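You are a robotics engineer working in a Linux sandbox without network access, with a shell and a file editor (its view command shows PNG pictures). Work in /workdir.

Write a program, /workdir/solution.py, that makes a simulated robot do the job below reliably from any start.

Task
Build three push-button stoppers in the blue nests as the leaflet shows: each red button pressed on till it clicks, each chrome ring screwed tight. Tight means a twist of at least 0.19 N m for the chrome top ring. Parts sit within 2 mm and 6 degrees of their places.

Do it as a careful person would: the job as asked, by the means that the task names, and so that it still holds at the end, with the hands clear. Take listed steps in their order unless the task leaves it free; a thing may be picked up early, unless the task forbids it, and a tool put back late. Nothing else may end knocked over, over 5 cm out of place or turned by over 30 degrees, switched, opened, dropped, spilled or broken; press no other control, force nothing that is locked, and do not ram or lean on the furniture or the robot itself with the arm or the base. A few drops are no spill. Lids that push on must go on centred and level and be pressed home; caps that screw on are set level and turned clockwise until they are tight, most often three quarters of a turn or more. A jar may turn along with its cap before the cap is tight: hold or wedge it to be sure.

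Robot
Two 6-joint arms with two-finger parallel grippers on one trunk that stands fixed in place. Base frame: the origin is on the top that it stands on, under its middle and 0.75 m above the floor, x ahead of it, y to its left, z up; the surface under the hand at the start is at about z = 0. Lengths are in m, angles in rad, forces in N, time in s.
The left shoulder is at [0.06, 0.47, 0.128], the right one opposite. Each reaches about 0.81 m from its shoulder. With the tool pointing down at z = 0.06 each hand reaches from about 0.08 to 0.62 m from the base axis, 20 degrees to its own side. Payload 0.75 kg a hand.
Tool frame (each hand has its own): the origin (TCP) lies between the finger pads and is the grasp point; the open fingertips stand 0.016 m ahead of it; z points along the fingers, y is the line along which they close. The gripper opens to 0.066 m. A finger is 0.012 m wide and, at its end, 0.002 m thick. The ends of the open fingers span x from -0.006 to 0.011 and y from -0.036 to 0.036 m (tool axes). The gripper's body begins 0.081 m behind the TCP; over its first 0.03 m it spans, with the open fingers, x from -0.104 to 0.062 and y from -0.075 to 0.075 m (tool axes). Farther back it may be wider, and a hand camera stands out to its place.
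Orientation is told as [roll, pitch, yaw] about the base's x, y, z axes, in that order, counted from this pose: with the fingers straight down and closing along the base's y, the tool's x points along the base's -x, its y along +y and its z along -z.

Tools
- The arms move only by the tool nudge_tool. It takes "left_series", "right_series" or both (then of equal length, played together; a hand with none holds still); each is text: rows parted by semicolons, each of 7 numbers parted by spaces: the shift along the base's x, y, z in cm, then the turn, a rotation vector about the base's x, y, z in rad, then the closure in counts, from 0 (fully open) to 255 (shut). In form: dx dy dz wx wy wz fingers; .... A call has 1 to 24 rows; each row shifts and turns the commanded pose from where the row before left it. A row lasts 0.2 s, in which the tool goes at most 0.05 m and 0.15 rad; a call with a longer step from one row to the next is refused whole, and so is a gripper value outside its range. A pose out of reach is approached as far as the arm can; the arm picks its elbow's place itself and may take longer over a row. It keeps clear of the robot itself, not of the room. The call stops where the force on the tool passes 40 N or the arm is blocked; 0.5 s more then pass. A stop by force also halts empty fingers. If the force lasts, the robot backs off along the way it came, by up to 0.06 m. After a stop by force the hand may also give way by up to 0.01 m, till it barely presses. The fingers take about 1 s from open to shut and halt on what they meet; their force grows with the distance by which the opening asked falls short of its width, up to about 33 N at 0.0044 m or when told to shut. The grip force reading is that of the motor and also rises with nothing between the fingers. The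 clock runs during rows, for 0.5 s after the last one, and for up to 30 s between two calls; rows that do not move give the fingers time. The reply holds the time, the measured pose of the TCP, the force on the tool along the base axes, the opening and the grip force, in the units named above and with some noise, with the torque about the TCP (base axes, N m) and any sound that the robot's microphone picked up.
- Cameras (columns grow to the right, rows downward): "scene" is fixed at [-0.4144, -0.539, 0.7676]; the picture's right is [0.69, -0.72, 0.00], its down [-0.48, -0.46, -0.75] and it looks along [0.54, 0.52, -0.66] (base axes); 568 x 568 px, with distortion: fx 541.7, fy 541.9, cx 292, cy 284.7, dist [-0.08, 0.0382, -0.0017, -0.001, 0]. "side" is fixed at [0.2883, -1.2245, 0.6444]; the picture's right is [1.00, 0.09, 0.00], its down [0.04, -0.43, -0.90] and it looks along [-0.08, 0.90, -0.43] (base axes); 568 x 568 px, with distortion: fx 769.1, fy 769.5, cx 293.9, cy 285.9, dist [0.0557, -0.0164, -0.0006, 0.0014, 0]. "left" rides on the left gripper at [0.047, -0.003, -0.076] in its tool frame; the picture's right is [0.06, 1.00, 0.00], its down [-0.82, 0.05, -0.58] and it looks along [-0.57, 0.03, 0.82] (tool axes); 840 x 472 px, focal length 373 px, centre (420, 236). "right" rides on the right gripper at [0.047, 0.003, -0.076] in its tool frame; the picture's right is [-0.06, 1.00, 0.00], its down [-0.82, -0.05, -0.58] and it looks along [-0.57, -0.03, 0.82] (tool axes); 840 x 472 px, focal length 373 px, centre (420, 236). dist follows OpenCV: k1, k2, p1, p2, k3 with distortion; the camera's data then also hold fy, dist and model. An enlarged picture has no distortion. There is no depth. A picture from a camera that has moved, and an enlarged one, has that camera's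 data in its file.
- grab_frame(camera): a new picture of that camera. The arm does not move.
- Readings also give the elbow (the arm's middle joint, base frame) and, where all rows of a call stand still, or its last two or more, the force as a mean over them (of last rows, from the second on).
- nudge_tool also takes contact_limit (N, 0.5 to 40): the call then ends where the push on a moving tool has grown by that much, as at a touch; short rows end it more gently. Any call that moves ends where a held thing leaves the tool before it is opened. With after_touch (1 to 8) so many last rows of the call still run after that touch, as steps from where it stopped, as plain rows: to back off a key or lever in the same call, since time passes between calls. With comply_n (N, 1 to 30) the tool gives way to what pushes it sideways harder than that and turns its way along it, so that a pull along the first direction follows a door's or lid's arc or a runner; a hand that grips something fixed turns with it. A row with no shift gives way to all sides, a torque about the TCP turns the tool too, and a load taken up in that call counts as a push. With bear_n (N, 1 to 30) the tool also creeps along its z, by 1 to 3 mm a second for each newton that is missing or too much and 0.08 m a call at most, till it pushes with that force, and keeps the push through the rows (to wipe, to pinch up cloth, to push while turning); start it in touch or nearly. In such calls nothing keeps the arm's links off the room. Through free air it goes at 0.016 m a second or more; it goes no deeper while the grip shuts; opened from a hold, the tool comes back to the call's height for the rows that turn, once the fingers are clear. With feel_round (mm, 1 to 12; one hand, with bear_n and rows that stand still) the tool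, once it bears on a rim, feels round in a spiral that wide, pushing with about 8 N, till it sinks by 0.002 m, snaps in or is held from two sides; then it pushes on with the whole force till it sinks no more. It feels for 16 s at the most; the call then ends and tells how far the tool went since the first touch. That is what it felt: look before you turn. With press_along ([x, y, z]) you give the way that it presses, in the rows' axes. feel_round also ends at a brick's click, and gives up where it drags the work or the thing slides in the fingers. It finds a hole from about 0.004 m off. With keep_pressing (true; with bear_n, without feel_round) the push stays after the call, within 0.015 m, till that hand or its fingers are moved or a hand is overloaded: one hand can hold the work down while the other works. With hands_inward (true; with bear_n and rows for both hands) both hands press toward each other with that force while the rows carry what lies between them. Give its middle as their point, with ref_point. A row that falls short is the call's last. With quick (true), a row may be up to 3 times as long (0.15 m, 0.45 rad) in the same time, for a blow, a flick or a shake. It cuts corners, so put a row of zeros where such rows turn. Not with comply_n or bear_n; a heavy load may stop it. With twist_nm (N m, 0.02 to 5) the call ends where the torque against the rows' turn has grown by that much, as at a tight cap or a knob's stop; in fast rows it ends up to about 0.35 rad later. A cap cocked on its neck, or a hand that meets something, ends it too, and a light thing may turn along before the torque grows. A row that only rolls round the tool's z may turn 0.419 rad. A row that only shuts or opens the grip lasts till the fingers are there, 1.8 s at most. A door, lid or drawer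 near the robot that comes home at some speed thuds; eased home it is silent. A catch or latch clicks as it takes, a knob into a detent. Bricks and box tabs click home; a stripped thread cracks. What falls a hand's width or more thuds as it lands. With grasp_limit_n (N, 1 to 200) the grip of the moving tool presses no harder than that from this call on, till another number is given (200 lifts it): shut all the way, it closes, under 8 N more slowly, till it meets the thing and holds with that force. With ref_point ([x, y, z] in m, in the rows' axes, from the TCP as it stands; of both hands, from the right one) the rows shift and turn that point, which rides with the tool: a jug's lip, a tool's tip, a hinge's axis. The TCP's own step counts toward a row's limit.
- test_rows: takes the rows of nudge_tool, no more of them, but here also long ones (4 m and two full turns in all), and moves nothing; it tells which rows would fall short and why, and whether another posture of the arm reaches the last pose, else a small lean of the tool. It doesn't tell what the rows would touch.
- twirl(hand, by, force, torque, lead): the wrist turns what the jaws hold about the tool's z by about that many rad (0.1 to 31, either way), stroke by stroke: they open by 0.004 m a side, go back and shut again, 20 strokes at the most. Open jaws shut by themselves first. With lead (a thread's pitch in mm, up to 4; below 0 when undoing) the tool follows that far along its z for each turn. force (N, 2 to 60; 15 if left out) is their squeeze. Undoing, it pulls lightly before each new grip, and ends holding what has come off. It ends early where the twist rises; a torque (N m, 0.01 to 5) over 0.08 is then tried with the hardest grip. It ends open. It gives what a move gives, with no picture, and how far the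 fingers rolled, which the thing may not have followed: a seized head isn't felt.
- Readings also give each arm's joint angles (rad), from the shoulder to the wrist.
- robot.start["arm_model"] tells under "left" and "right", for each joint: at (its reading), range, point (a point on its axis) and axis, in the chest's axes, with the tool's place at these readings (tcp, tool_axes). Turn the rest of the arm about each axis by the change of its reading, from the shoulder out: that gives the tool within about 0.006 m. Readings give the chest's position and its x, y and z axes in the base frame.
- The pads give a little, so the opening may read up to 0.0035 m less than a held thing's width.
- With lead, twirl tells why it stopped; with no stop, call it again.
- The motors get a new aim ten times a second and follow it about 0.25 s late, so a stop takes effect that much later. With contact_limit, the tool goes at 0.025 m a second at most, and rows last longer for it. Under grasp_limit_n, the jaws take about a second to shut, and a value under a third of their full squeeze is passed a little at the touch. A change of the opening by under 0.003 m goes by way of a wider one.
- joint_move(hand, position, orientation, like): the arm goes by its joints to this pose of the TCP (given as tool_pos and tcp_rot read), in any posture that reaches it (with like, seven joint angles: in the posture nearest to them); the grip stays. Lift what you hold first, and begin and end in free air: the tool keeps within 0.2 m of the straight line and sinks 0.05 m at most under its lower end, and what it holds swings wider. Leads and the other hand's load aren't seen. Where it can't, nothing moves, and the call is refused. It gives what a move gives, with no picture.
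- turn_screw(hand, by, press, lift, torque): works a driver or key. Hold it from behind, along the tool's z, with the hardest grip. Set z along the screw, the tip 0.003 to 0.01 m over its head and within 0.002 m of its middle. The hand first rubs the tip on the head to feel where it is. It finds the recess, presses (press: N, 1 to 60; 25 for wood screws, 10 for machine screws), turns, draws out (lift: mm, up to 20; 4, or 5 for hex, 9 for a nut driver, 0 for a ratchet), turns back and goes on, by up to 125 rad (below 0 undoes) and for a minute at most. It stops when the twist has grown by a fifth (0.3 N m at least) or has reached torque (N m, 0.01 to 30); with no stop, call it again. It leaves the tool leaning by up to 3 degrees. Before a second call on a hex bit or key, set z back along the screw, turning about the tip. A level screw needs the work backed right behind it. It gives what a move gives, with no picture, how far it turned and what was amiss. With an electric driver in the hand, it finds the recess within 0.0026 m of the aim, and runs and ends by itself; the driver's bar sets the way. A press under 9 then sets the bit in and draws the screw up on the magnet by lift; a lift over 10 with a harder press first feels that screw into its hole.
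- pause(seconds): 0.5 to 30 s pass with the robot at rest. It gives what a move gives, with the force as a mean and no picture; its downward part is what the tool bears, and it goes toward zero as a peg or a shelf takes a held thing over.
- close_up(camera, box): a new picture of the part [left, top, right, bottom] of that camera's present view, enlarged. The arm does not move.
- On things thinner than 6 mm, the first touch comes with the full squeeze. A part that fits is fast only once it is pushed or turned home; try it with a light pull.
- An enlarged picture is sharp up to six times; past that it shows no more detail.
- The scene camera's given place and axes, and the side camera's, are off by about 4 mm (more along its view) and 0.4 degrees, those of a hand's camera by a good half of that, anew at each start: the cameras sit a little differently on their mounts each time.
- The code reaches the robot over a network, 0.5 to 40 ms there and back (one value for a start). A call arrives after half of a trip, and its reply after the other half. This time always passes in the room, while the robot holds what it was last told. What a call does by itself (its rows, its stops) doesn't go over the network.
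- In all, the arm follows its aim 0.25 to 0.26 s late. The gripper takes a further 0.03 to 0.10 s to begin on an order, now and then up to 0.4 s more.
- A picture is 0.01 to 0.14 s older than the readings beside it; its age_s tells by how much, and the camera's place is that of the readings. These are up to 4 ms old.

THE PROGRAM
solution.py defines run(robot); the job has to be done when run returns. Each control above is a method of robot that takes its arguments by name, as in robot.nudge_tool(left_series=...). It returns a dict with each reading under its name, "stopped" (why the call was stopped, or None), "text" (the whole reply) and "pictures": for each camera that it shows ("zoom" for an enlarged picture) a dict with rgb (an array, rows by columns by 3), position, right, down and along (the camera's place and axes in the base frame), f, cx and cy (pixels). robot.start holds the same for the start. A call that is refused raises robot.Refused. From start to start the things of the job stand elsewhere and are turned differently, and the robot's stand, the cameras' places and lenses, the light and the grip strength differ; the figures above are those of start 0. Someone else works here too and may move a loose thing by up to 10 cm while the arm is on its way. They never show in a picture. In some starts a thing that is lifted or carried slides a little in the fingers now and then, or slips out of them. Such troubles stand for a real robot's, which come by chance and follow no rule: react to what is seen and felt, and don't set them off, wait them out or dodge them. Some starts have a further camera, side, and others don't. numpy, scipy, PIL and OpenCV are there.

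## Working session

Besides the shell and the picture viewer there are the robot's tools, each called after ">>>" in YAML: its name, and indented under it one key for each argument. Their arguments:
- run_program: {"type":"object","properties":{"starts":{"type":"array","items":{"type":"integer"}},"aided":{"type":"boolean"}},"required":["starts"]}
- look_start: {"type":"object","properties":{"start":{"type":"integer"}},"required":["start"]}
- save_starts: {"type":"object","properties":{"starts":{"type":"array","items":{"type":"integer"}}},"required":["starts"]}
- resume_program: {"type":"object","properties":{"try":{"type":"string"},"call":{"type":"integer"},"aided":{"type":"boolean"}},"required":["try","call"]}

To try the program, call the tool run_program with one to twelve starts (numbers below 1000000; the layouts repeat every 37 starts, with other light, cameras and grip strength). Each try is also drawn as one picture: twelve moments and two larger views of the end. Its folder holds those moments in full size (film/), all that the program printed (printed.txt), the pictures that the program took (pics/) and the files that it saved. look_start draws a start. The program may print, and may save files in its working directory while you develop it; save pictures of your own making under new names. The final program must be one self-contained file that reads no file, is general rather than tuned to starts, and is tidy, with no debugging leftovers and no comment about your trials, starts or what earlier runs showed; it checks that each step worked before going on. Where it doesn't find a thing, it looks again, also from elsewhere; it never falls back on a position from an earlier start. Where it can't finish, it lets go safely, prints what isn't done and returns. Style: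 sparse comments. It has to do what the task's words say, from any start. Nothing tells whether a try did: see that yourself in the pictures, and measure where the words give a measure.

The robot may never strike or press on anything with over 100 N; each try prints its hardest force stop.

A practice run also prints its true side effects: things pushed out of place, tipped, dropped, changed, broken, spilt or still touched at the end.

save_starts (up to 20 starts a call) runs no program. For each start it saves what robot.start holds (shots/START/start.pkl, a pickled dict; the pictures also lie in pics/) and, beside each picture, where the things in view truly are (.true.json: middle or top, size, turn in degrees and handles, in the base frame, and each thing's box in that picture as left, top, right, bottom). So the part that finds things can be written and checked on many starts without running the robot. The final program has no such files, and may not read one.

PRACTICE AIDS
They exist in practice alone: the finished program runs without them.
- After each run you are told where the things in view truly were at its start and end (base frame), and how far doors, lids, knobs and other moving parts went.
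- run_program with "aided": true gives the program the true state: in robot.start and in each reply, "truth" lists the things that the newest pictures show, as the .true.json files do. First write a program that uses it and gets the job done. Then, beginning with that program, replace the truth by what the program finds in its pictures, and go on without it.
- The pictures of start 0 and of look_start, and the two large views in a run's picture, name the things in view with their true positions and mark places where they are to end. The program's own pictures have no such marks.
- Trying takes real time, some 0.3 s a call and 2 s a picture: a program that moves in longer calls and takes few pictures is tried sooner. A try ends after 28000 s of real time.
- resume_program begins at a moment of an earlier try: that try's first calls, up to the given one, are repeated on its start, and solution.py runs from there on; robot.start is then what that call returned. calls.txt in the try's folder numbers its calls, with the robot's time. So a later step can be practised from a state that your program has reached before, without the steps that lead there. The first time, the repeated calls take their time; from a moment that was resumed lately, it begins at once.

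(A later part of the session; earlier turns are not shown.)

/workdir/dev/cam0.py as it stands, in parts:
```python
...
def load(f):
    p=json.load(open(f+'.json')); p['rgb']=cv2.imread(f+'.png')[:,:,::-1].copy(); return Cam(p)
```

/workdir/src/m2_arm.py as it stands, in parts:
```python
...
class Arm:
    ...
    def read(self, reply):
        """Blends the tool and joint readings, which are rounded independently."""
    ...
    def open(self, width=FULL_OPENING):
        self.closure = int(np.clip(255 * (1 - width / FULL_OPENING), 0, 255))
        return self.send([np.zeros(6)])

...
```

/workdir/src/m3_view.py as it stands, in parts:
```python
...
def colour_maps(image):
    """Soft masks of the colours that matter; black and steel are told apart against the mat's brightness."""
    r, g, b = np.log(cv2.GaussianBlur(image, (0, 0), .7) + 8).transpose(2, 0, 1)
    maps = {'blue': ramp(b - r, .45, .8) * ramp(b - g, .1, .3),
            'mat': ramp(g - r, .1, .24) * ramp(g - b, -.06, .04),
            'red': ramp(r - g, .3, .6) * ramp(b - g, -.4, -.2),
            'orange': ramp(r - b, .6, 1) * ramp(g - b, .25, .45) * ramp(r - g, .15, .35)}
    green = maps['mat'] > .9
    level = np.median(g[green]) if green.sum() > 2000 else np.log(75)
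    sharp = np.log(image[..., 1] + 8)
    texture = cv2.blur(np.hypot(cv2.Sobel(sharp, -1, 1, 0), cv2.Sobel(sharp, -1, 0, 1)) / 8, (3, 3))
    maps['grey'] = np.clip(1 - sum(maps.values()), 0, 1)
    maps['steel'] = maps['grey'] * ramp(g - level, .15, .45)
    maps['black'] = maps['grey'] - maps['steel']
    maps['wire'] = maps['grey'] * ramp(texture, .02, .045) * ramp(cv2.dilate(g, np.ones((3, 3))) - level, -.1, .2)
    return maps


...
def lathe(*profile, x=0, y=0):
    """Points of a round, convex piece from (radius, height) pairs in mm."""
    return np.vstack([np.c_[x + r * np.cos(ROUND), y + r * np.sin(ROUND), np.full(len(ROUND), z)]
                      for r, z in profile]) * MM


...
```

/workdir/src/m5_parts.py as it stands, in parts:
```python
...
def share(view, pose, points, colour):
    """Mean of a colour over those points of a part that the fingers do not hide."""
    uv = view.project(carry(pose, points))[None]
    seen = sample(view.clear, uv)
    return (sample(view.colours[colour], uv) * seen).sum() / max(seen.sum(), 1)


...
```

```bash
cd /workdir && cat src/m5_parts.py src/m6_station.py src/dev_log.py src/t_data.py dev/off.py dev/d4.py
```

```text
# ---------------------------------------------------------------- parts

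UPRIGHT = np.eye(4)


@dataclass(eq=False)
class Kind:
    """A part's frame has its origin in the middle of its foot, z along its axis, x toward the body's lug.

    The grip is (width, height of the fingertips over the foot)."""
    name: str
    radius: float
    height: float
    colour: str
    pieces: list
    grip: tuple
    hole: np.ndarray = None
    rests: list = field(default_factory=lambda: [UPRIGHT])

    def outline(self, view, pose):
        inner = view.colours[self.colour]
        outer = 1 - inner
        for piece in self.pieces:
            points, normals = silhouette(view, pose, piece)
            for other in self.pieces:
                if other is not piece and len(points):
                    bare = covered(view, pose, points, other) < -.5
                    points, normals = points[bare], normals[bare]
            yield points, normals, inner, outer
        if self.hole is not None:
            points, normals = silhouette(view, pose, self.hole)
            yield points, -normals, inner, outer


VALVE = Kind('valve', .015, .062, 'steel', [lathe((15, 2.8), (15, 4)), lathe((5, 4), (5, 60), (3, 62))], (.01, .038))
GASKET = Kind('gasket', .0145, .004, 'orange', [lathe((14.5, 0), (14.5, 3.2))], (.029, -.003),
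              rests=[shift(z=.034), UPRIGHT])
BODY = Kind('body', .027, .042, 'grey', [lathe((26.9, 23.5), (26.9, 32), (24, 40.7)), lathe((16.2, 0), (16.2, 20))],
            (.054, .025))
SPRING = Kind('spring', .008, .022, 'wire', [lathe((7.8, 1.7), (7.8, 19.5))], (.016, .012))
BUTTON = Kind('button', .014, .016, 'red', [lathe((14, 1), (14, 12.5), (12.2, 16))], (.028, .005))
RING = Kind('ring', .0285, .019, 'steel', [lathe((27, 15), (22, 19))], (.057, .004), lathe((14.9, 17.5)))
KINDS = VALVE, GASKET, BODY, SPRING, BUTTON, RING


@dataclass(eq=False)
class Part:
    kind: Kind
    pose: np.ndarray
    quality: float = 0

    @property
    def middle(self):
        return carry(self.pose, [0, 0, self.kind.height / 2])

    @property
    def top(self):
        return carry(self.pose, np.vstack(self.kind.pieces))[:, 2].max()


def likely_places(view, kind, rest, cells):
    """Scores places on the table by the colours just inside and outside the outline a part would have there."""
    inner = view.colours[kind.colour]
    corners = carry(rest, np.vstack(kind.pieces)[::3])
    widest = carry(rest, kind.pieces[0]).mean(0)
    window = int(kind.radius * 1.6 * view.focal / view.eye[2]) + 3
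    uv = view.project(cells + widest).astype(int)
    shown = (uv >= 0).all(1) & (uv < inner.shape[::-1]).all(1) & (np.linalg.norm(cells - view.eye, axis=1) < .52)
    cells, uv = cells[shown], uv[shown]
    cells = cells[cv2.blur(inner * view.clear, (window, window))[uv[:, 1], uv[:, 0]] > .2][:30000]
    if not len(cells):
        return []
    ways = np.c_[np.cos(ROUND[::3]), np.sin(ROUND[::3]), np.zeros(16)]
    slant = (cells - view.eye)[:, :2] / (view.eye[2] - widest[2])
    sectors, sector = np.unique(np.round(slant * 8), axis=0, return_inverse=True)
    reach = ways @ corners.T + (sectors / 8 @ ways[:, :2].T)[..., None] * corners[:, 2]
    rim = cells[:, None] + corners[reach.argmax(2)][sector.ravel()]
    inside, outside = view.project(rim - ways * .002), view.project(rim + ways * .0035)
    seen = sample(view.clear, inside) * sample(view.clear, outside)
    score = (sample(inner, inside) * (1 - sample(inner, outside)) * seen).sum(1) / np.maximum(seen.sum(1), 13)
    places = []
    while score.max() > .42 and len(places) < 8:
        best = cells[score.argmax()]
        places.append((score.max(), shift(*best) @ rest))
        score[np.linalg.norm(cells - best, axis=1) < kind.radius * 1.5] = 0
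    return places


def share(view, pose, points, colour):
    """Mean of a colour over those points of a part that the fingers do not hide."""
    uv = view.project(carry(pose, points))[None]
    seen = sample(view.clear, uv)
    return (sample(view.colours[colour], uv) * seen).sum() / max(seen.sum(), 1)


def looks_right(view, kind, pose):
    if kind is BODY:
        return share(view, pose, lathe((6, 42), (14, 42), (20, 42), (26, 32)), 'black') > .45
    if kind is RING:
        return share(view, pose, lathe((20, 19), (24, 18)), 'steel') > .45 > share(view, pose, lathe((5, 17), (10, 17)), 'steel')
    if kind is VALVE:
        return share(view, pose, lathe((2, 20), (2, 35), (2, 50), (10, 4)), 'steel') > .75
    return True


def locate(view, kind, guess):
    """Fits a part that rests on the table near the guess."""
    spread = [.004, .004, .0005, 1e-5, 1e-5, 1e-5 if abs(guess[2, 2]) > .99 else .15]
    scale = view.focal / np.linalg.norm(guess[:3, 3] - view.eye)
    return fit_outline(view, kind.outline, guess, spread, (round(.003 * scale) + 1, 3, 2))


def turned_to_lug(view, pose):
    """The body's pose with x toward the white mark on its lug, or None if the mark is not seen."""
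    angles = np.radians(np.arange(360))
    ways = np.c_[np.cos(angles), np.sin(angles), np.zeros(360)]
    uv = view.project(carry(pose, np.array([ways * radius + [0, 0, .0332] for radius in (.029, .030, .031)])))
    grey = (sample(view.colours['grey'], uv) * sample(view.clear, uv)).min(0)
    light = np.log(sample(view.image, uv)[..., 0].mean(0) + 8)
    flanks = np.maximum(*(np.minimum.reduce([np.roll(light, side * k) for k in (5, 6, 7)]) for side in (-1, 1)))
    score = (light - flanks) * grey
    k = score.argmax()
    if score[k] < .45:
        return None
    near = np.arange(-6, 7)
    weight = np.maximum(light[(k + near) % 360] - (light[k] + flanks[k]) / 2, 0)
    return pose @ turn(z=np.radians(k + near @ weight / weight.sum()))


# ---------------------------------------------------------------- the station

HAND_SPHERES = np.array([[0, 60, -96, 18], [0, -60, -96, 18], [0, 0, -108, 35], [50, 0, -85, 16], [-80, 0, -114, 30],
                         [0, 0, -160, 40], [0, 0, -200, 42]]) * MM
FINGER_SPHERES = np.array([[6, 20, -52, 24], [5, 9, -20, 15], [4, 4, 0, 9], [4, 1, 11, 5]]) * MM
CRUISE = .125


def from_box(points, low, high):
    return np.linalg.norm(np.maximum(np.maximum(low - points, points - high), 0), axis=-1)


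def from_rod(points, a, b):
    a, b = np.array(a), np.array(b)
    along = np.clip((points - a) @ (b - a) / ((b - a) @ (b - a)), 0, 1)
    return np.linalg.norm(points - a - along[:, None] * (b - a), axis=1)


def from_posts(points, posts):
    """Distances to upright cylinders given as (x, y, radius, top)."""
    sideways = np.linalg.norm(points[:, None, :2] - posts[:, :2], axis=2) - posts[:, 2]
    above = points[:, 2:] - posts[:, 3]
    return np.hypot(np.maximum(sideways, 0), np.maximum(above, 0)) + np.minimum(np.maximum(sideways, above), 0)


ROBOT_FEET = np.array([[-.005, 0, .052, .07], [.06, .47, .07, .14], [.06, -.47, .07, .14],
                       [.06, .47, .1, .008], [.06, -.47, .1, .008]])


class Station:
    """Both arms, the fixtures round the jig, and where the loose parts were last seen."""

    def __init__(self, robot):
        self.robot = robot
        self.arms = [Arm(robot, name) for name in SHOULDER]
        self.jig = None
        self.loose, self.places = [], None
        self.cells = np.array([[x, y, .01] for x in np.arange(-.06, .68, .02) for y in np.arange(-.6, .62, .02)])
        self.unseen = np.ones(len(self.cells), bool)

    def nest(self, index):
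        return self.jig @ shift(y=(index - 1) * NEST_PITCH * MM)

    def from_furniture(self, points):
        local = carry(inverse(self.jig), points)
        x, y, z = local.T
        leaflet = np.maximum(from_box(local, [.19, -.22, 0], [1, .22, .265]), .868 * (.19 - x) + .497 * z)
        cartons = from_box(np.c_[x, abs(y), z], [.255, .36, 0], [1, .54, .075])
        return np.min([leaflet, cartons, .37 - x, .6 - y, from_rod(points, [0, 0, .04], [-.25, 0, .7]) - .03], axis=0)

    def fixed_posts(self):
        nests = [[*carry(self.nest(k), [x, 0, 0])[:2], radius, top] for k in range(3)
                 for x, radius, top in ((0, .028, .078), (-.031, .012, .047))]
        return np.vstack([ROBOT_FEET, nests])

    def posts(self, away_from=None):
        """What stands on the table, leaving out the thing at a given point."""
        parts = [[*part.middle[:2], part.kind.radius, part.top] for part in self.loose]
        posts = np.vstack([self.fixed_posts(), *parts])
        return posts if away_from is None else posts[np.linalg.norm(posts[:, :2] - away_from[:2], axis=1) > .008]

    def clearance(self, arm, q, opening, posts):
        """Smallest gap between the hand and anything round it."""
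        fingers = [(FINGER_SPHERES + [0, opening / 2, 0, 0]) * [1, side, 1, 1] for side in (-1, 1)]
        spheres = np.vstack([HAND_SPHERES, *fingers])
        points = carry(forward(arm.name, q + arm.offset), spheres[:, :3])
        elbow = carry(shift(*SHOULDER[arm.name]) @ turn(z=q[0]) @ turn(y=q[1]), [0, 0, .3])
        gaps = np.min([self.from_furniture(points), from_posts(points, posts).min(1),
                       from_rod(points, SHOULDER[arm.name], elbow) - .03], axis=0) - spheres[:, 3]
        over_table = (points[:, 2] - spheres[:, 3])[:len(HAND_SPHERES)]
        return min(gaps.min(), over_table.min(), self.from_furniture(elbow[None])[0] - .03)

    def allows(self, arm, pose, margin=.015):
        q = arm.solve(pose)
        return q is not None and self.clearance(arm, q, FULL_OPENING, self.posts()) > margin

    def travel(self, arm, goal, rest=2):
        """Goes through free air, drawn in toward the shoulder where the direct way is tight."""
        target = arm.solve(goal)
        if target is None:
            raise Failed(f'the {arm.name} arm cannot reach that far')
        drawn_in = joints_for(arm.name, tool_pose(SHOULDER[arm.name] + [.28, 0, .06]))
        first, last = (np.r_[q[0], drawn_in[1:5], q[5]] for q in (arm.q, target))
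        best = -np.inf, None
        for stops in ([target], [last, target], [first, target], [first, last, target]):
            path, here = [], arm.q
            for q in stops:
                length = np.linalg.norm(forward(arm.name, q)[:3, 3] - forward(arm.name, here)[:3, 3])
                turning = max(abs(q - here).max(), abs(q[0] - q[5] - here[0] + here[5]))
                path += list(np.linspace(here, q, int(max(length / .036, turning / .125)) + 2)[1:])
                here = q
            gaps = [1] if self.jig is None else [self.clearance(arm, q, arm.width, self.posts()) for q in [arm.q] + path]
            score = min(gaps) - min(gaps[0], gaps[-1], .025)
            if score > best[0]:
                best = score, path
            if score > -.002:
                break
        reply = arm.follow(best[1], rest)
        if reply['stopped']:
            raise Failed(f'the {arm.name} arm was stopped on its way: {reply["stopped"]}')

    def park(self, arm):
        home = tool_pose(SHOULDER[arm.name] * [1, .97, 1] + [.22, 0, .1])
        if np.linalg.norm(step_between(arm.pose, home)[:3]) > .03:
            self.travel(arm, home, rest=0)

    def call_in(self, arm):
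        for other in self.arms:
            if other is not arm:
                self.park(other)

    def calibrate(self):
        calibration = None
        for arm in self.arms:
            self.call_in(arm)
            side = np.sign(SHOULDER[arm.name][1])
            for x, y in ((.28, .21), (.24, .14), (.33, .26), (.2, .26), (.33, .14)):
                self.travel(arm, tool_pose([x, side * y, .26], -side * np.pi / 2, .26))
                view = arm.look()
                guess = find_jig(view)
                if guess is not None:
                    trial = calibration or Calibration(self.arms, guess)
                    if trial.add(view, guess):
                        calibration, self.jig = trial, trial.jig
                        break
            else:
                raise Failed('the jig was not found')
            good = 0
            for yaw, lean, gap in ((0, 0, .25), (1.3, .3, .25), (2.7, -.25, .21), (1.5, 0, .2), (0, .6, .3),
                                   (-1.4, 0, .2), (-2.7, -.1, .2), (-.8, .3, .22)):
                for index in (1, 1 + side):
                    point = carry(self.nest(index), [0, 0, NEST_TOP])
                    pose = tool_pose(point, heading(point - SHOULDER[arm.name]) + yaw, lean)
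                    pose = pose @ shift(.28 * gap - .047, 0, .076 - .96 * gap)
                    if self.allows(arm, pose):
                        self.travel(arm, pose)
                        view = arm.look()
                        good += calibration.add(view, align_jig(view, self.jig))
                        self.jig = calibration.jig
                        break
            if good < 4:
                raise Failed(f'the {arm.name} camera could not be calibrated on the jig')

    def in_sight(self, camera):
        """Which table cells a camera shows closely enough, past the open fingers."""
        local = carry(inverse(camera), self.cells)
        u, v = (local[:, :2] / np.maximum(local[:, 2:], .01)).T
        past_fingers = (v < -.27 + .15 * np.maximum(abs(u) - .4, 0)) | (abs(u) < .2 + .3 * (v + .1))
        return (abs(u) < .85) & (v > -.55) & (v < .25) & past_fingers & (np.linalg.norm(local, axis=1) < .47)

    def lookouts(self, arm):
        for bearing in np.radians(np.arange(-110, 41, 25)) * np.sign(SHOULDER[arm.name][1]):
            for radius in (.2, .3, .4, .48):
                point = carry(shift(*SHOULDER[arm.name]) @ turn(z=bearing), [radius, 0, .1])
                for yaw in (-2.8, -1.9, -1, 0, 1, 1.9, 2.8):
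                    for lean in (0, .3):
                        pose = tool_pose(point, bearing + yaw, lean)
                        if self.allows(arm, pose, .04):
                            yield pose

    def survey(self, done):
        """Looks over the table, always where most is still unseen, until the condition holds."""
        wanted = (self.from_furniture(self.cells) > .01) & (from_posts(self.cells, ROBOT_FEET).min(1) > 0)
        wanted &= np.min([np.linalg.norm(self.cells[:, :2] - point[:2], axis=1) for point in SHOULDER.values()], 0) < .66
        options = [(arm, pose, self.in_sight(pose @ arm.mount) & wanted) for arm in self.arms for pose in self.lookouts(arm)]
        active = self.arms[-1]

        def worth(option):
            arm, pose, cells = option
            effort = 4 + abs(arm.solve(pose) - arm.q).max() + 2 * (arm is not active)
            return (cells & self.unseen).sum() / effort

        while not done():
            active, pose, cells = max(options, key=worth)
            if (cells & self.unseen).sum() < 4:
                return False
            self.call_in(active)
            self.travel(active, pose)
            self.observe(active.look())
            self.unseen &= ~cells
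        return True

    def floor(self, point):
        """Height of the table or of the plate that lies on it."""
        x, y, _ = carry(inverse(self.jig), point)
        if abs(x + .008) < .05 and abs(y) < .135:
            return .008
        return .006 if abs(x - .037) < .025 and abs(abs(y) - .28) < .1 else 0

    def observe(self, view):
        """Notes the loose parts that a picture shows and returns them."""
        if self.places is None:
            places = np.array(np.meshgrid(np.arange(-.1, .72, .002), np.arange(-.66, .68, .002), 0)).reshape(3, -1).T
            self.places = places[(self.from_furniture(places) > .004) & (from_posts(places, self.fixed_posts()).min(1) > .004)]
        seen = []
        for kind in (GASKET, BUTTON, BODY, RING, VALVE, SPRING):
            found = []
            for rest in kind.rests:
                for score, guess in likely_places(view, kind, rest, self.places):
                    if self.from_furniture(np.linspace(guess[:3, 3], view.eye, 12)).min() <= 0:
                        continue
                    height = self.floor(guess[:3, 3]) if rest[2, 3] < .03 else 0
                    guess[:3, 3] += (view.eye - guess[:3, 3]) * height / view.eye[2]
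                    fit = locate(view, kind, guess)
                    if fit.support > .45 and score * fit.support > .36 and looks_right(view, kind, fit.pose):
                        found.append(Part(kind, fit.pose, score * fit.support))
            for part in sorted(found, key=lambda part: -part.quality):
                if all(sample(view.clear, view.project(part.middle[None])[None])[0] > .5 or kind is not other.kind for other in seen):
                    if kind is BODY:
                        part.pose = turned_to_lug(view, part.pose)
                    if part.pose is not None:
                        seen.append(self.remember(part))
                        for piece in kind.pieces:
                            view.blank(view.clear, carry(part.pose, piece), 2)
        view.update()
        return seen

    def remember(self, part):
        for known in self.loose:
            if distance(known.middle, part.middle) < max(known.kind.radius, part.kind.radius, .016):
                if known.kind is part.kind or part.quality > known.quality:
                    known.kind, known.pose, known.quality = part.kind, part.pose, max(part.quality, known.quality)
                return known
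        self.loose.append(part)
        return part

    def stock(self, kind):
        return [part for part in self.loose if part.kind is kind]


# ---- dev harness
import pickle, traceback
LOG = []
class Spy:
    def __init__(s, r):
        s.r = r; s.start = r.start; s.Refused = r.Refused; s.rec('start', {}, r.start); s.n = 0; s.truth = r.start.get('truth')
    def rec(s, name, kw, r):
        LOG.append((name, kw, {k: v for k, v in r.items() if k != 'pictures'}))
    def __getattr__(s, name):
        def call(**kw):
            r = getattr(s.r, name)(**kw); s.rec(name, kw, r); s.n += 1; s.truth = r.get('truth', s.truth); return r
        return call
def note(tag, **kw): LOG.append(('note', tag, kw))
_look = Arm.look
def look(self):
    v = _look(self); v.n = self.robot.n; note('view', n=v.n, h=self.name, q=v.q, w=v.opening, offset=self.offset.copy(), mount=self.mount.copy()); return v
Arm.look = look
_calibrate = Station.calibrate
def calibrate(self):
    _calibrate(self); note('cal', jig=self.jig, arms={a.name: (a.offset, a.mount) for a in self.arms})
Station.calibrate = calibrate
_run = run
def run(robot):
    try: _run(Spy(robot))
    except Exception: print(traceback.format_exc()[-700:])
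    finally: pickle.dump(LOG, open('log.pkl', 'wb'))

def run(robot):
    S=Station(robot); T={tuple(o['centre']):o for o in robot.start['truth']}
    S.calibrate(); print('cal',S.jig[:2,3].round(4),robot.n)
    def obs(v):
        for o in robot.truth: T[tuple(o['centre'])]=o
    S.observe=obs
    S.survey(lambda:False); print('survey',robot.n,len(T)); note('surveyed')
    rng=np.random.default_rng(0)
    for arm in S.arms:
        S.call_in(arm)
        for c in sorted(T,key=lambda c:heading(np.array(c)-SHOULDER[arm.name])):
            if (c[1]>0)!=(arm.name=='left'): continue
            az=heading(np.array(c)-SHOULDER[arm.name]); k=0
            for dy in rng.permutation([-1.6,-.8,0,.8,1.6]):
                for lean in (0,.15,.3):
                    P=tool_pose([c[0],c[1],.11],az+dy,lean)
                    if S.allows(arm,P,.005):
                        S.travel(arm,P); arm.look(); note('hover',thing=T[c]); k+=1; break
                if k==2: break
# offline helpers: load modules and stored pictures
import sys,pickle,glob,json,os
import numpy as np, cv2
np.set_printoptions(precision=1,suppress=True,linewidth=200)
for f in sorted(glob.glob('/workdir/src/m[0-9]*.py')): exec(compile(open(f).read(),f,'exec'))
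def pic(f):
    p=json.load(open(f[:-4]+'.json')); p['rgb']=cv2.imread(f)[:,:,::-1].copy(); return p
class Fake:
    def __init__(s,run):
        s.log=pickle.load(open(run+'/log.pkl','rb')); s.start=dict(s.log[0][2]); s.run=run
        s.start['pictures']={h:pic(f'{run}/pics/000_{h}.png') for h in SHOULDER}
    def frames(s):
        fs=[f for f in sorted(glob.glob(s.run+'/pics/*.png')) if '/000_' not in f]
        ii=[i for i,l in enumerate(s.log) if l[0]=='grab_frame']
        return list(zip(fs,ii))
def mkview(arm,f,w=.066):
    p=pic(f); return View(arm,p,joints_for(arm.name,camera_pose(p)@inverse(arm.stated_mount)),w)
def draw(view,items,crop=None,k=1,g=.7):
    im=(255*(np.clip(view.image,0,255)/255)**g).astype(np.uint8)[:,:,::-1].copy()
    im=cv2.resize(im,None,fx=k,fy=k,interpolation=cv2.INTER_CUBIC)
    for outline,pose,col in items:
        for P,n,a,b in outline(view,pose):
            for u in view.project(carry(pose,P))*k:
                if 0<=u[0]<im.shape[1] and 0<=u[1]<im.shape[0]: im[int(u[1]),int(u[0])]=col
    if crop is not None:
        l,t,r,b=[int(c*k) for c in crop]; im=cv2.copyMakeBorder(im,900,900,900,900,0)[t+900:b+900,l+900:r+900]
    return im
def sheet(ims,cols,f='/workdir/v/m.png'):
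    h=max(i.shape[0] for i in ims); w=max(i.shape[1] for i in ims)
    W=np.zeros((h*((len(ims)+cols-1)//cols),w*cols,3),np.uint8)
    for i,im in enumerate(ims): W[h*(i//cols):h*(i//cols)+im.shape[0],w*(i%cols):w*(i%cols)+im.shape[1]]=im
    cv2.imwrite(f,W)
class Run:
    """replays views of a logged run"""
    def __init__(s,name):
        s.F=F=Fake('/workdir/runs/'+name); s.log=F.log; s.S=S=Station(F); s.name=name
        cal=[l[2] for l in s.log if l[:2]==('note','cal')]
        if cal:
            S.jig=cal[0]['jig']
            for a in S.arms: a.offset,a.mount=cal[0]['arms'][a.name]
        s.arms={a.name:a for a in S.arms}; s.truth={}
        s.views=[]
        for i,l in enumerate(s.log):
            if l[:2]==('note','view'):
                tags={}
                for m in s.log[i+1:]:
                    if m[0]!='note' or m[1]=='view': break
                    tags[m[1]]=m[2]
                s.views.append(dict(l[2],i=i,tags=tags))
            elif l[0]!='note':
                for o in l[2].get('truth') or []: s.truth.setdefault(tuple(o['centre']),o)
        fs=sorted([f for f in glob.glob(F.run+'/pics/*.png') if '/000_' not in f and f.endswith(('left.png','right.png'))],key=lambda f:int(os.path.basename(f).split('_')[0]))
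        for d,f in zip(s.views,fs): d['f']=f; assert d['h'] in f
        if len(fs)!=len(s.views): print('views',len(s.views),'files',len(fs))
    def view(s,d):
        if isinstance(d,int): d=[v for v in s.views if v['n']==d][0]
        a=s.arms[d['h']]; v=View(a,pic(d['f']),d['q'],d['w']); v.n=d['n']; return v
def kind_of(o): return [k for k in KINDS if o['name'].endswith(k.name) and (k is not RING or 'spring' not in o['name'])][0]
RUNS=['012_start41','012_start12','012_start51','012_start18']
from off import *
import time
for r in sys.argv[1:]:
    R=Run(r); S=R.S; T=list(R.truth.values()); t=time.time(); done=None; lug=[]; miss=[]
    for i,d in enumerate(R.views[18:]):
        v=R.view(d); seen=S.observe(v)
        if done is None and all(len(S.stock(k))>=3 for k in KINDS): done=i+1
        if 'hover' in d['tags']:
            o=d['tags']['hover']['thing']; m=[p for p in seen if p.kind is kind_of(o) and distance(p.middle,o['centre'])<.016]
            if not m: miss.append((d['n'],kind_of(o).name))
            elif m[0].kind is BODY: lug.append(np.degrees(wrapped(heading(m[0].pose[:,0])-np.radians(o['yaw']-90))))
    print(r,round((time.time()-t)/len(R.views[18:]),2),'done after',done,[len(S.stock(k)) for k in KINDS],'lug',np.array(lug),'miss',miss)
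    print('  extra',[(p.kind.name,(p.middle*1000).round().tolist(),round(float(p.quality),2)) for p in S.loose if not any(kind_of(o) is p.kind and distance(o['centre'],p.middle)<.016 and abs(o['centre'][2]-p.middle[2])<.003 for o in T)])
```

View /workdir/start0/pics/000_scene.png

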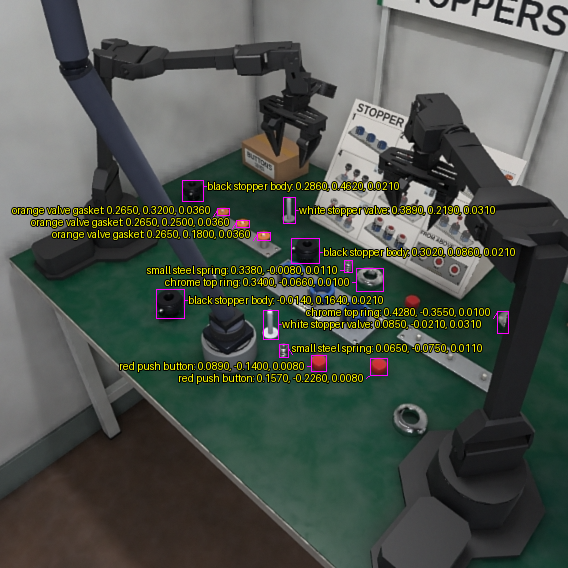

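```bash
cd /workdir && ls runs v shots/0 shots/0/pics && cat dev/d5.py dev/mont.py dev/up.py && python3 -c "
import json
for o in json.load(open('shots/0/pics/000_scene.true.json')): print(o)
" | head -30
```

```text
runs:
002_start0
003_start0
004_start0
005_start0
005_start1
005_start4
006_start2
007_start37
007_start38
008_start37
008_start39
009_start37
010_start37
011_start39
012_start0
012_start12
012_start18
012_start38
012_start41
012_start51

shots/0:
pics
start.pkl

shots/0/pics:
000_left.json
000_left.png
000_left.true.json
000_right.json
000_right.png
000_right.true.json
000_scene.json
000_scene.png
000_scene.true.json
000_side.json
000_side.png
000_side.true.json

v:
m.png
from off import *
ims=[]
for r,ns in (('012_start51',(104,110,160,162)),('012_start12',(105,128))):
    R=Run(r)
    for n in ns:
        d=[d for d in R.views if d['n']==n][0]; v=R.view(d); o=d['tags']['hover']['thing']; u=v.project(np.array(o['centre'])); k=kind_of(o)
        cells=np.array([[o['centre'][0]+x,o['centre'][1]+y,0] for x in np.arange(-.02,.02,.002) for y in np.arange(-.02,.02,.002)]); P=likely_places(v,k,UPRIGHT,cells)
        f=P and locate(v,k,P[0][1]); print(n,k.name,P and (P[0][0],f.support,looks_right(v,k,f.pose)))
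        ims.append(draw(v,[(k.outline,f.pose,(0,0,255))] if f else [],(u[0]-110,u[1]-110,u[0]+110,u[1]+110)))
sheet(ims,6)
from h3 import find
for r in RUNS:
    R=Run(r); E={'left':[],'right':[]}
    for d in R.views:
        if 'hover' in d['tags']:
            o=d['tags']['hover']['thing']; k=kind_of(o); v=R.view(d); f=find(v,k,o['centre'])
            if f and f.support>.55:
                g=fit_outline(v,k.outline,f.pose,[.004,.004,.004,1e-5,1e-5,1e-5],(3,2,2)); c=np.array(o['centre']); sh=SHOULDER[d['h']]; e=(f.pose[:3,3]-c)[:2]; ra=(c-sh)[:2]; rr=np.linalg.norm(ra); ra/=rr
                E[d['h']].append([rr*100,e@ra*1000,(ra[0]*e[1]-ra[1]*e[0])/rr*1000,(g.pose[2,3]-(c[2]-k.height/2))*1000])
    for h,e in E.items():
        e=np.array(e); A=np.c_[np.ones(len(e)),(e[:,0]-40)/10]; c=np.linalg.lstsq(A,e[:,1:],rcond=None)[0]; print(r,h,len(e),'radial mm,az mrad,z mm @40cm',c[0],'per10cm',c[1],'res',(e[:,1:]-A@c).std(0))
import sys,cv2,numpy as np
# mont.py cols scale gamma files...
cols=int(sys.argv[1]); k=float(sys.argv[2]); g=float(sys.argv[3]); fs=sys.argv[4:]
ims=[]
for f in fs:
    im=cv2.imread(f); im=(255*(im/255.)**g).astype(np.uint8); im=cv2.resize(im,None,fx=k,fy=k,interpolation=cv2.INTER_AREA)
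    cv2.putText(im,f.split('/')[-1][:-4],(3,12),0,.45,(0,255,255)); ims.append(im)
h=max(i.shape[0] for i in ims); w=max(i.shape[1] for i in ims)
W=np.zeros((h*((len(ims)+cols-1)//cols),w*cols,3),np.uint8)
for i,im in enumerate(ims): W[h*(i//cols):h*(i//cols)+im.shape[0],w*(i%cols):w*(i%cols)+im.shape[1]]=im
cv2.imwrite('/workdir/v/m.png',W)
import sys,cv2,numpy as np
f=sys.argv[1]; l,t,r,b=map(int,sys.argv[2:6]); k=float(sys.argv[6]); g=float(sys.argv[7]) if len(sys.argv)>7 else 1
im=cv2.imread(f)[t:b,l:r]; im=(255*(im/255.)**g).astype(np.uint8)
cv2.imwrite('/workdir/v/m.png',cv2.resize(im,None,fx=k,fy=k,interpolation=cv2.INTER_CUBIC))
time_s
things
```

```bash
cd /workdir && python3 - <<'E'
import re
p='src/m3_view.py'; s=open(p).read()
s=s.replace("""    level = np.median(g[green]) if green.sum() > 2000 else np.log(75)""","""    level = np.percentile(g[green], 30) if green.sum() > 2000 else np.log(75)""")
open(p,'w').write(s)
p='src/m5_parts.py'; s=open(p).read()
s=s.replace("""        return share(view, pose, lathe((2, 20), (2, 35), (2, 50), (10, 4)), 'steel') > .75""","""        points = lathe((2, 20), (2, 35), (2, 50), (10, 4))
        return share(view, pose, points, 'grey') > .75 and share(view, pose, points, 'steel') > .4""")
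open(p,'w').write(s)
E
cd dev && (python3 d4.py 012_start41 012_start12 > /tmp/a.txt & python3 d4.py 012_start51 012_start18 > /tmp/b.txt; wait; cat /tmp/a.txt /tmp/b.txt)
```

```text
012_start41 1.14 done after 5 [3, 4, 3, 5, 3, 3] lug [-1.5 -0.4 -0.9  0.5  0.6  0.5] miss []
  extra [('button', [511.0, -299.0, 8.0], 1.0), ('ring', [279.0, -305.0, 10.0], 0.59), ('gasket', [374.0, 339.0, 8.0], 0.99), ('gasket', [374.0, 256.0, 8.0], 0.68), ('spring', [307.0, 135.0, 19.0], 0.36), ('spring', [361.0, -17.0, 19.0], 0.41)]
012_start12 1.05 done after 37 [3, 4, 3, 4, 3, 3] lug [ 0.6  1.3  0.1 -0.2 -0.8] miss [(128, 'body')]
  extra [('button', [400.0, -93.0, 8.0], 1.0), ('ring', [455.0, -415.0, 10.0], 0.75), ('spring', [617.0, 325.0, 11.0], 0.42), ('gasket', [343.0, 388.0, 8.0], 0.41), ('ring', [437.0, -33.0, 9.0], 0.61)]
012_start51 1.05 done after 25 [3, 3, 3, 4, 3, 4] lug [ 0.3  1.2  1.3 -0.1  1.   1.6] miss [(162, 'ring')]
  extra [('ring', [497.0, -266.0, 10.0], 0.6), ('button', [450.0, -380.0, 8.0], 1.0), ('spring', [313.0, 444.0, 17.0], 0.43), ('ring', [370.0, 206.0, 10.0], 0.62)]
012_start18 1.09 done after 16 [3, 3, 3, 4, 5, 3] lug [-1.4  0.2  0.  -1.   0.8  0.5] miss [(163, 'spring'), (165, 'spring')]
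  extra [('button', [502.0, -294.0, 8.0], 1.0), ('ring', [425.0, -337.0, 10.0], 0.79), ('spring', [351.0, 382.0, 17.0], 0.38), ('button', [500.0, -284.0, 8.0], 0.69), ('button', [428.0, -234.0, 8.0], 1.0), ('spring', [308.0, 31.0, 19.0], 0.4)]
```

```bash
cd /workdir && python3 -c "
import json
for o in json.load(open('shots/0/pics/000_scene.true.json'))['things']: print(o)
" | cut -c1-260 | head -20; ls pics runs/003_start0/pics | head -40; ls runs/012_start41; cat runs/012_start41/printed.txt; head -c 600 runs/012_start41/calls.txt
```

```text
{'name': 'white stopper valve', 'centre': [0.085, -0.021, 0.031], 'size': [0.03, 0.03, 0.062], 'yaw': 144.0, 'tilt': 0, 'foot_top_z': [0.0, 0.062], 'box': [263, 310, 278, 339]}
{'name': 'orange valve gasket', 'centre': [0.265, 0.32, 0.036], 'size': [0.029, 0.028, 0.004], 'yaw': -90.0, 'tilt': 0, 'foot_top_z': [0.034, 0.038], 'box': [217, 208, 229, 215]}
{'name': 'black stopper body', 'centre': [0.286, 0.462, 0.021], 'size': [0.054, 0.062, 0.042], 'yaw': -46.0, 'tilt': 0, 'foot_top_z': [0.0, 0.042], 'box': [182, 180, 203, 201]}
{'name': 'small steel spring', 'centre': [0.499, -0.355, 0.011], 'size': [0.017, 0.017, 0.022], 'yaw': -7.0, 'tilt': 0, 'foot_top_z': [0.0, 0.022]}
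{'name': 'white stopper valve', 'centre': [0.082, 0.137, 0.031], 'size': [0.03, 0.03, 0.062], 'yaw': 79.0, 'tilt': 0, 'foot_top_z': [0.0, 0.062]}
{'name': 'orange valve gasket', 'centre': [0.265, 0.25, 0.036], 'size': [0.029, 0.028, 0.004], 'yaw': -90.0, 'tilt': 0, 'foot_top_z': [0.034, 0.038], 'box': [236, 220, 249, 227]}
{'name': 'black stopper body', 'centre': [-0.014, 0.164, 0.021], 'size': [0.054, 0.062, 0.042], 'yaw': -70.0, 'tilt': 0, 'foot_top_z': [0.0, 0.042], 'box': [156, 289, 184, 318]}
{'name': 'small steel spring', 'centre': [0.338, -0.008, 0.011], 'size': [0.017, 0.017, 0.022], 'yaw': 24.0, 'tilt': 0, 'foot_top_z': [0.0, 0.022], 'box': [344, 260, 352, 272]}
{'name': 'white stopper valve', 'centre': [0.389, 0.219, 0.031], 'size': [0.03, 0.03, 0.062], 'yaw': -71.0, 'tilt': 0, 'foot_top_z': [0.0, 0.062], 'box': [283, 197, 295, 223]}
{'name': 'orange valve gasket', 'centre': [0.265, 0.18, 0.036], 'size': [0.029, 0.028, 0.004], 'yaw': -90.0, 'tilt': 0, 'foot_top_z': [0.034, 0.038], 'box': [257, 232, 270, 240]}
{'name': 'black stopper body', 'centre': [0.302, 0.086, 0.021], 'size': [0.054, 0.062, 0.042], 'yaw': -132.0, 'tilt': 0, 'foot_top_z': [0.0, 0.042], 'box': [291, 238, 319, 263]}
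{'name': 'small steel spring', 'centre': [0.065, -0.075, 0.011], 'size': [0.017, 0.017, 0.022], 'yaw': -24.0, 'tilt': 0, 'foot_top_z': [0.0, 0.022], 'box': [279, 344, 288, 357]}
{'name': 'red push button', 'centre': [0.089, -0.14, 0.008], 'size': [0.028, 0.028, 0.016], 'yaw': 68.0, 'tilt': 0, 'foot_top_z': [0.0, 0.016], 'box': [311, 355, 326, 371]}
{'name': 'chrome top ring', 'centre': [0.34, -0.066, 0.01], 'size': [0.057, 0.057, 0.019], 'yaw': 171.0, 'tilt': 0, 'foot_top_z': [0.0, 0.019], 'box': [356, 268, 383, 291]}
{'name': 'red push button', 'centre': [0.157, -0.226, 0.008], 'size': [0.028, 0.028, 0.016], 'yaw': -167.0, 'tilt': 0, 'foot_top_z': [0.0, 0.016], 'box': [370, 358, 387, 375]}
{'name': 'chrome top ring', 'centre': [0.428, -0.355, 0.01], 'size': [0.057, 0.057, 0.019], 'yaw': 9.0, 'tilt': 0, 'foot_top_z': [0.0, 0.019], 'box': [497, 311, 508, 333]}
pics:

runs/003_start0/pics:
000_left.json
000_left.png
000_right.json
000_right.png
000_scene.json
000_scene.png
000_side.json
000_side.png
002_zoom.json
002_zoom.png
003_zoom.json
003_zoom.png
004_zoom.json
004_zoom.png
005_zoom.json
005_zoom.png
006_zoom.json
006_zoom.png
007_zoom.json
007_zoom.png
008_zoom.json
008_zoom.png
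calls.txt
film
film.png
log.pkl
pics
printed.txt
solution.py
cal [0.3282 0.0698] 38
survey 100 16
1 1.7 s nudge_tool
2 5.4 s nudge_tool
3 5.5 s grab_frame
4 8.9 s nudge_tool
5 8.9 s grab_frame
6 13.1 s nudge_tool
7 13.1 s grab_frame
8 17.0 s nudge_tool
9 17.0 s grab_frame
10 20.6 s nudge_tool
11 20.6 s grab_frame
12 25.0 s nudge_tool
13 25.1 s grab_frame
14 29.2 s nudge_tool
15 29.2 s grab_frame
16 33.2 s nudge_tool
17 33.2 s grab_frame
18 38.0 s nudge_tool
19 38.0 s grab_frame
20 42.6 s nudge_tool
21 46.3 s nudge_tool
22 46.4 s grab_frame
23 51.0 s nudge_tool
24 51.1 s grab_frame
25 55.8 s nudge_tool
26 55.8 s grab_frame
27 60.6 s nudge_tool
28 60.6 s grab_frame
29 65.0 s nudge_tool
30 65
```

```bash
cd /workdir && python3 dev/mont.py 3 0.6 0.8 runs/003_start0/pics/00[2-7]_zoom.png && python3 -c "
import cv2; print(cv2.imread('/workdir/v/m.png').shape)"
```

```text
(682, 1023, 3)
```

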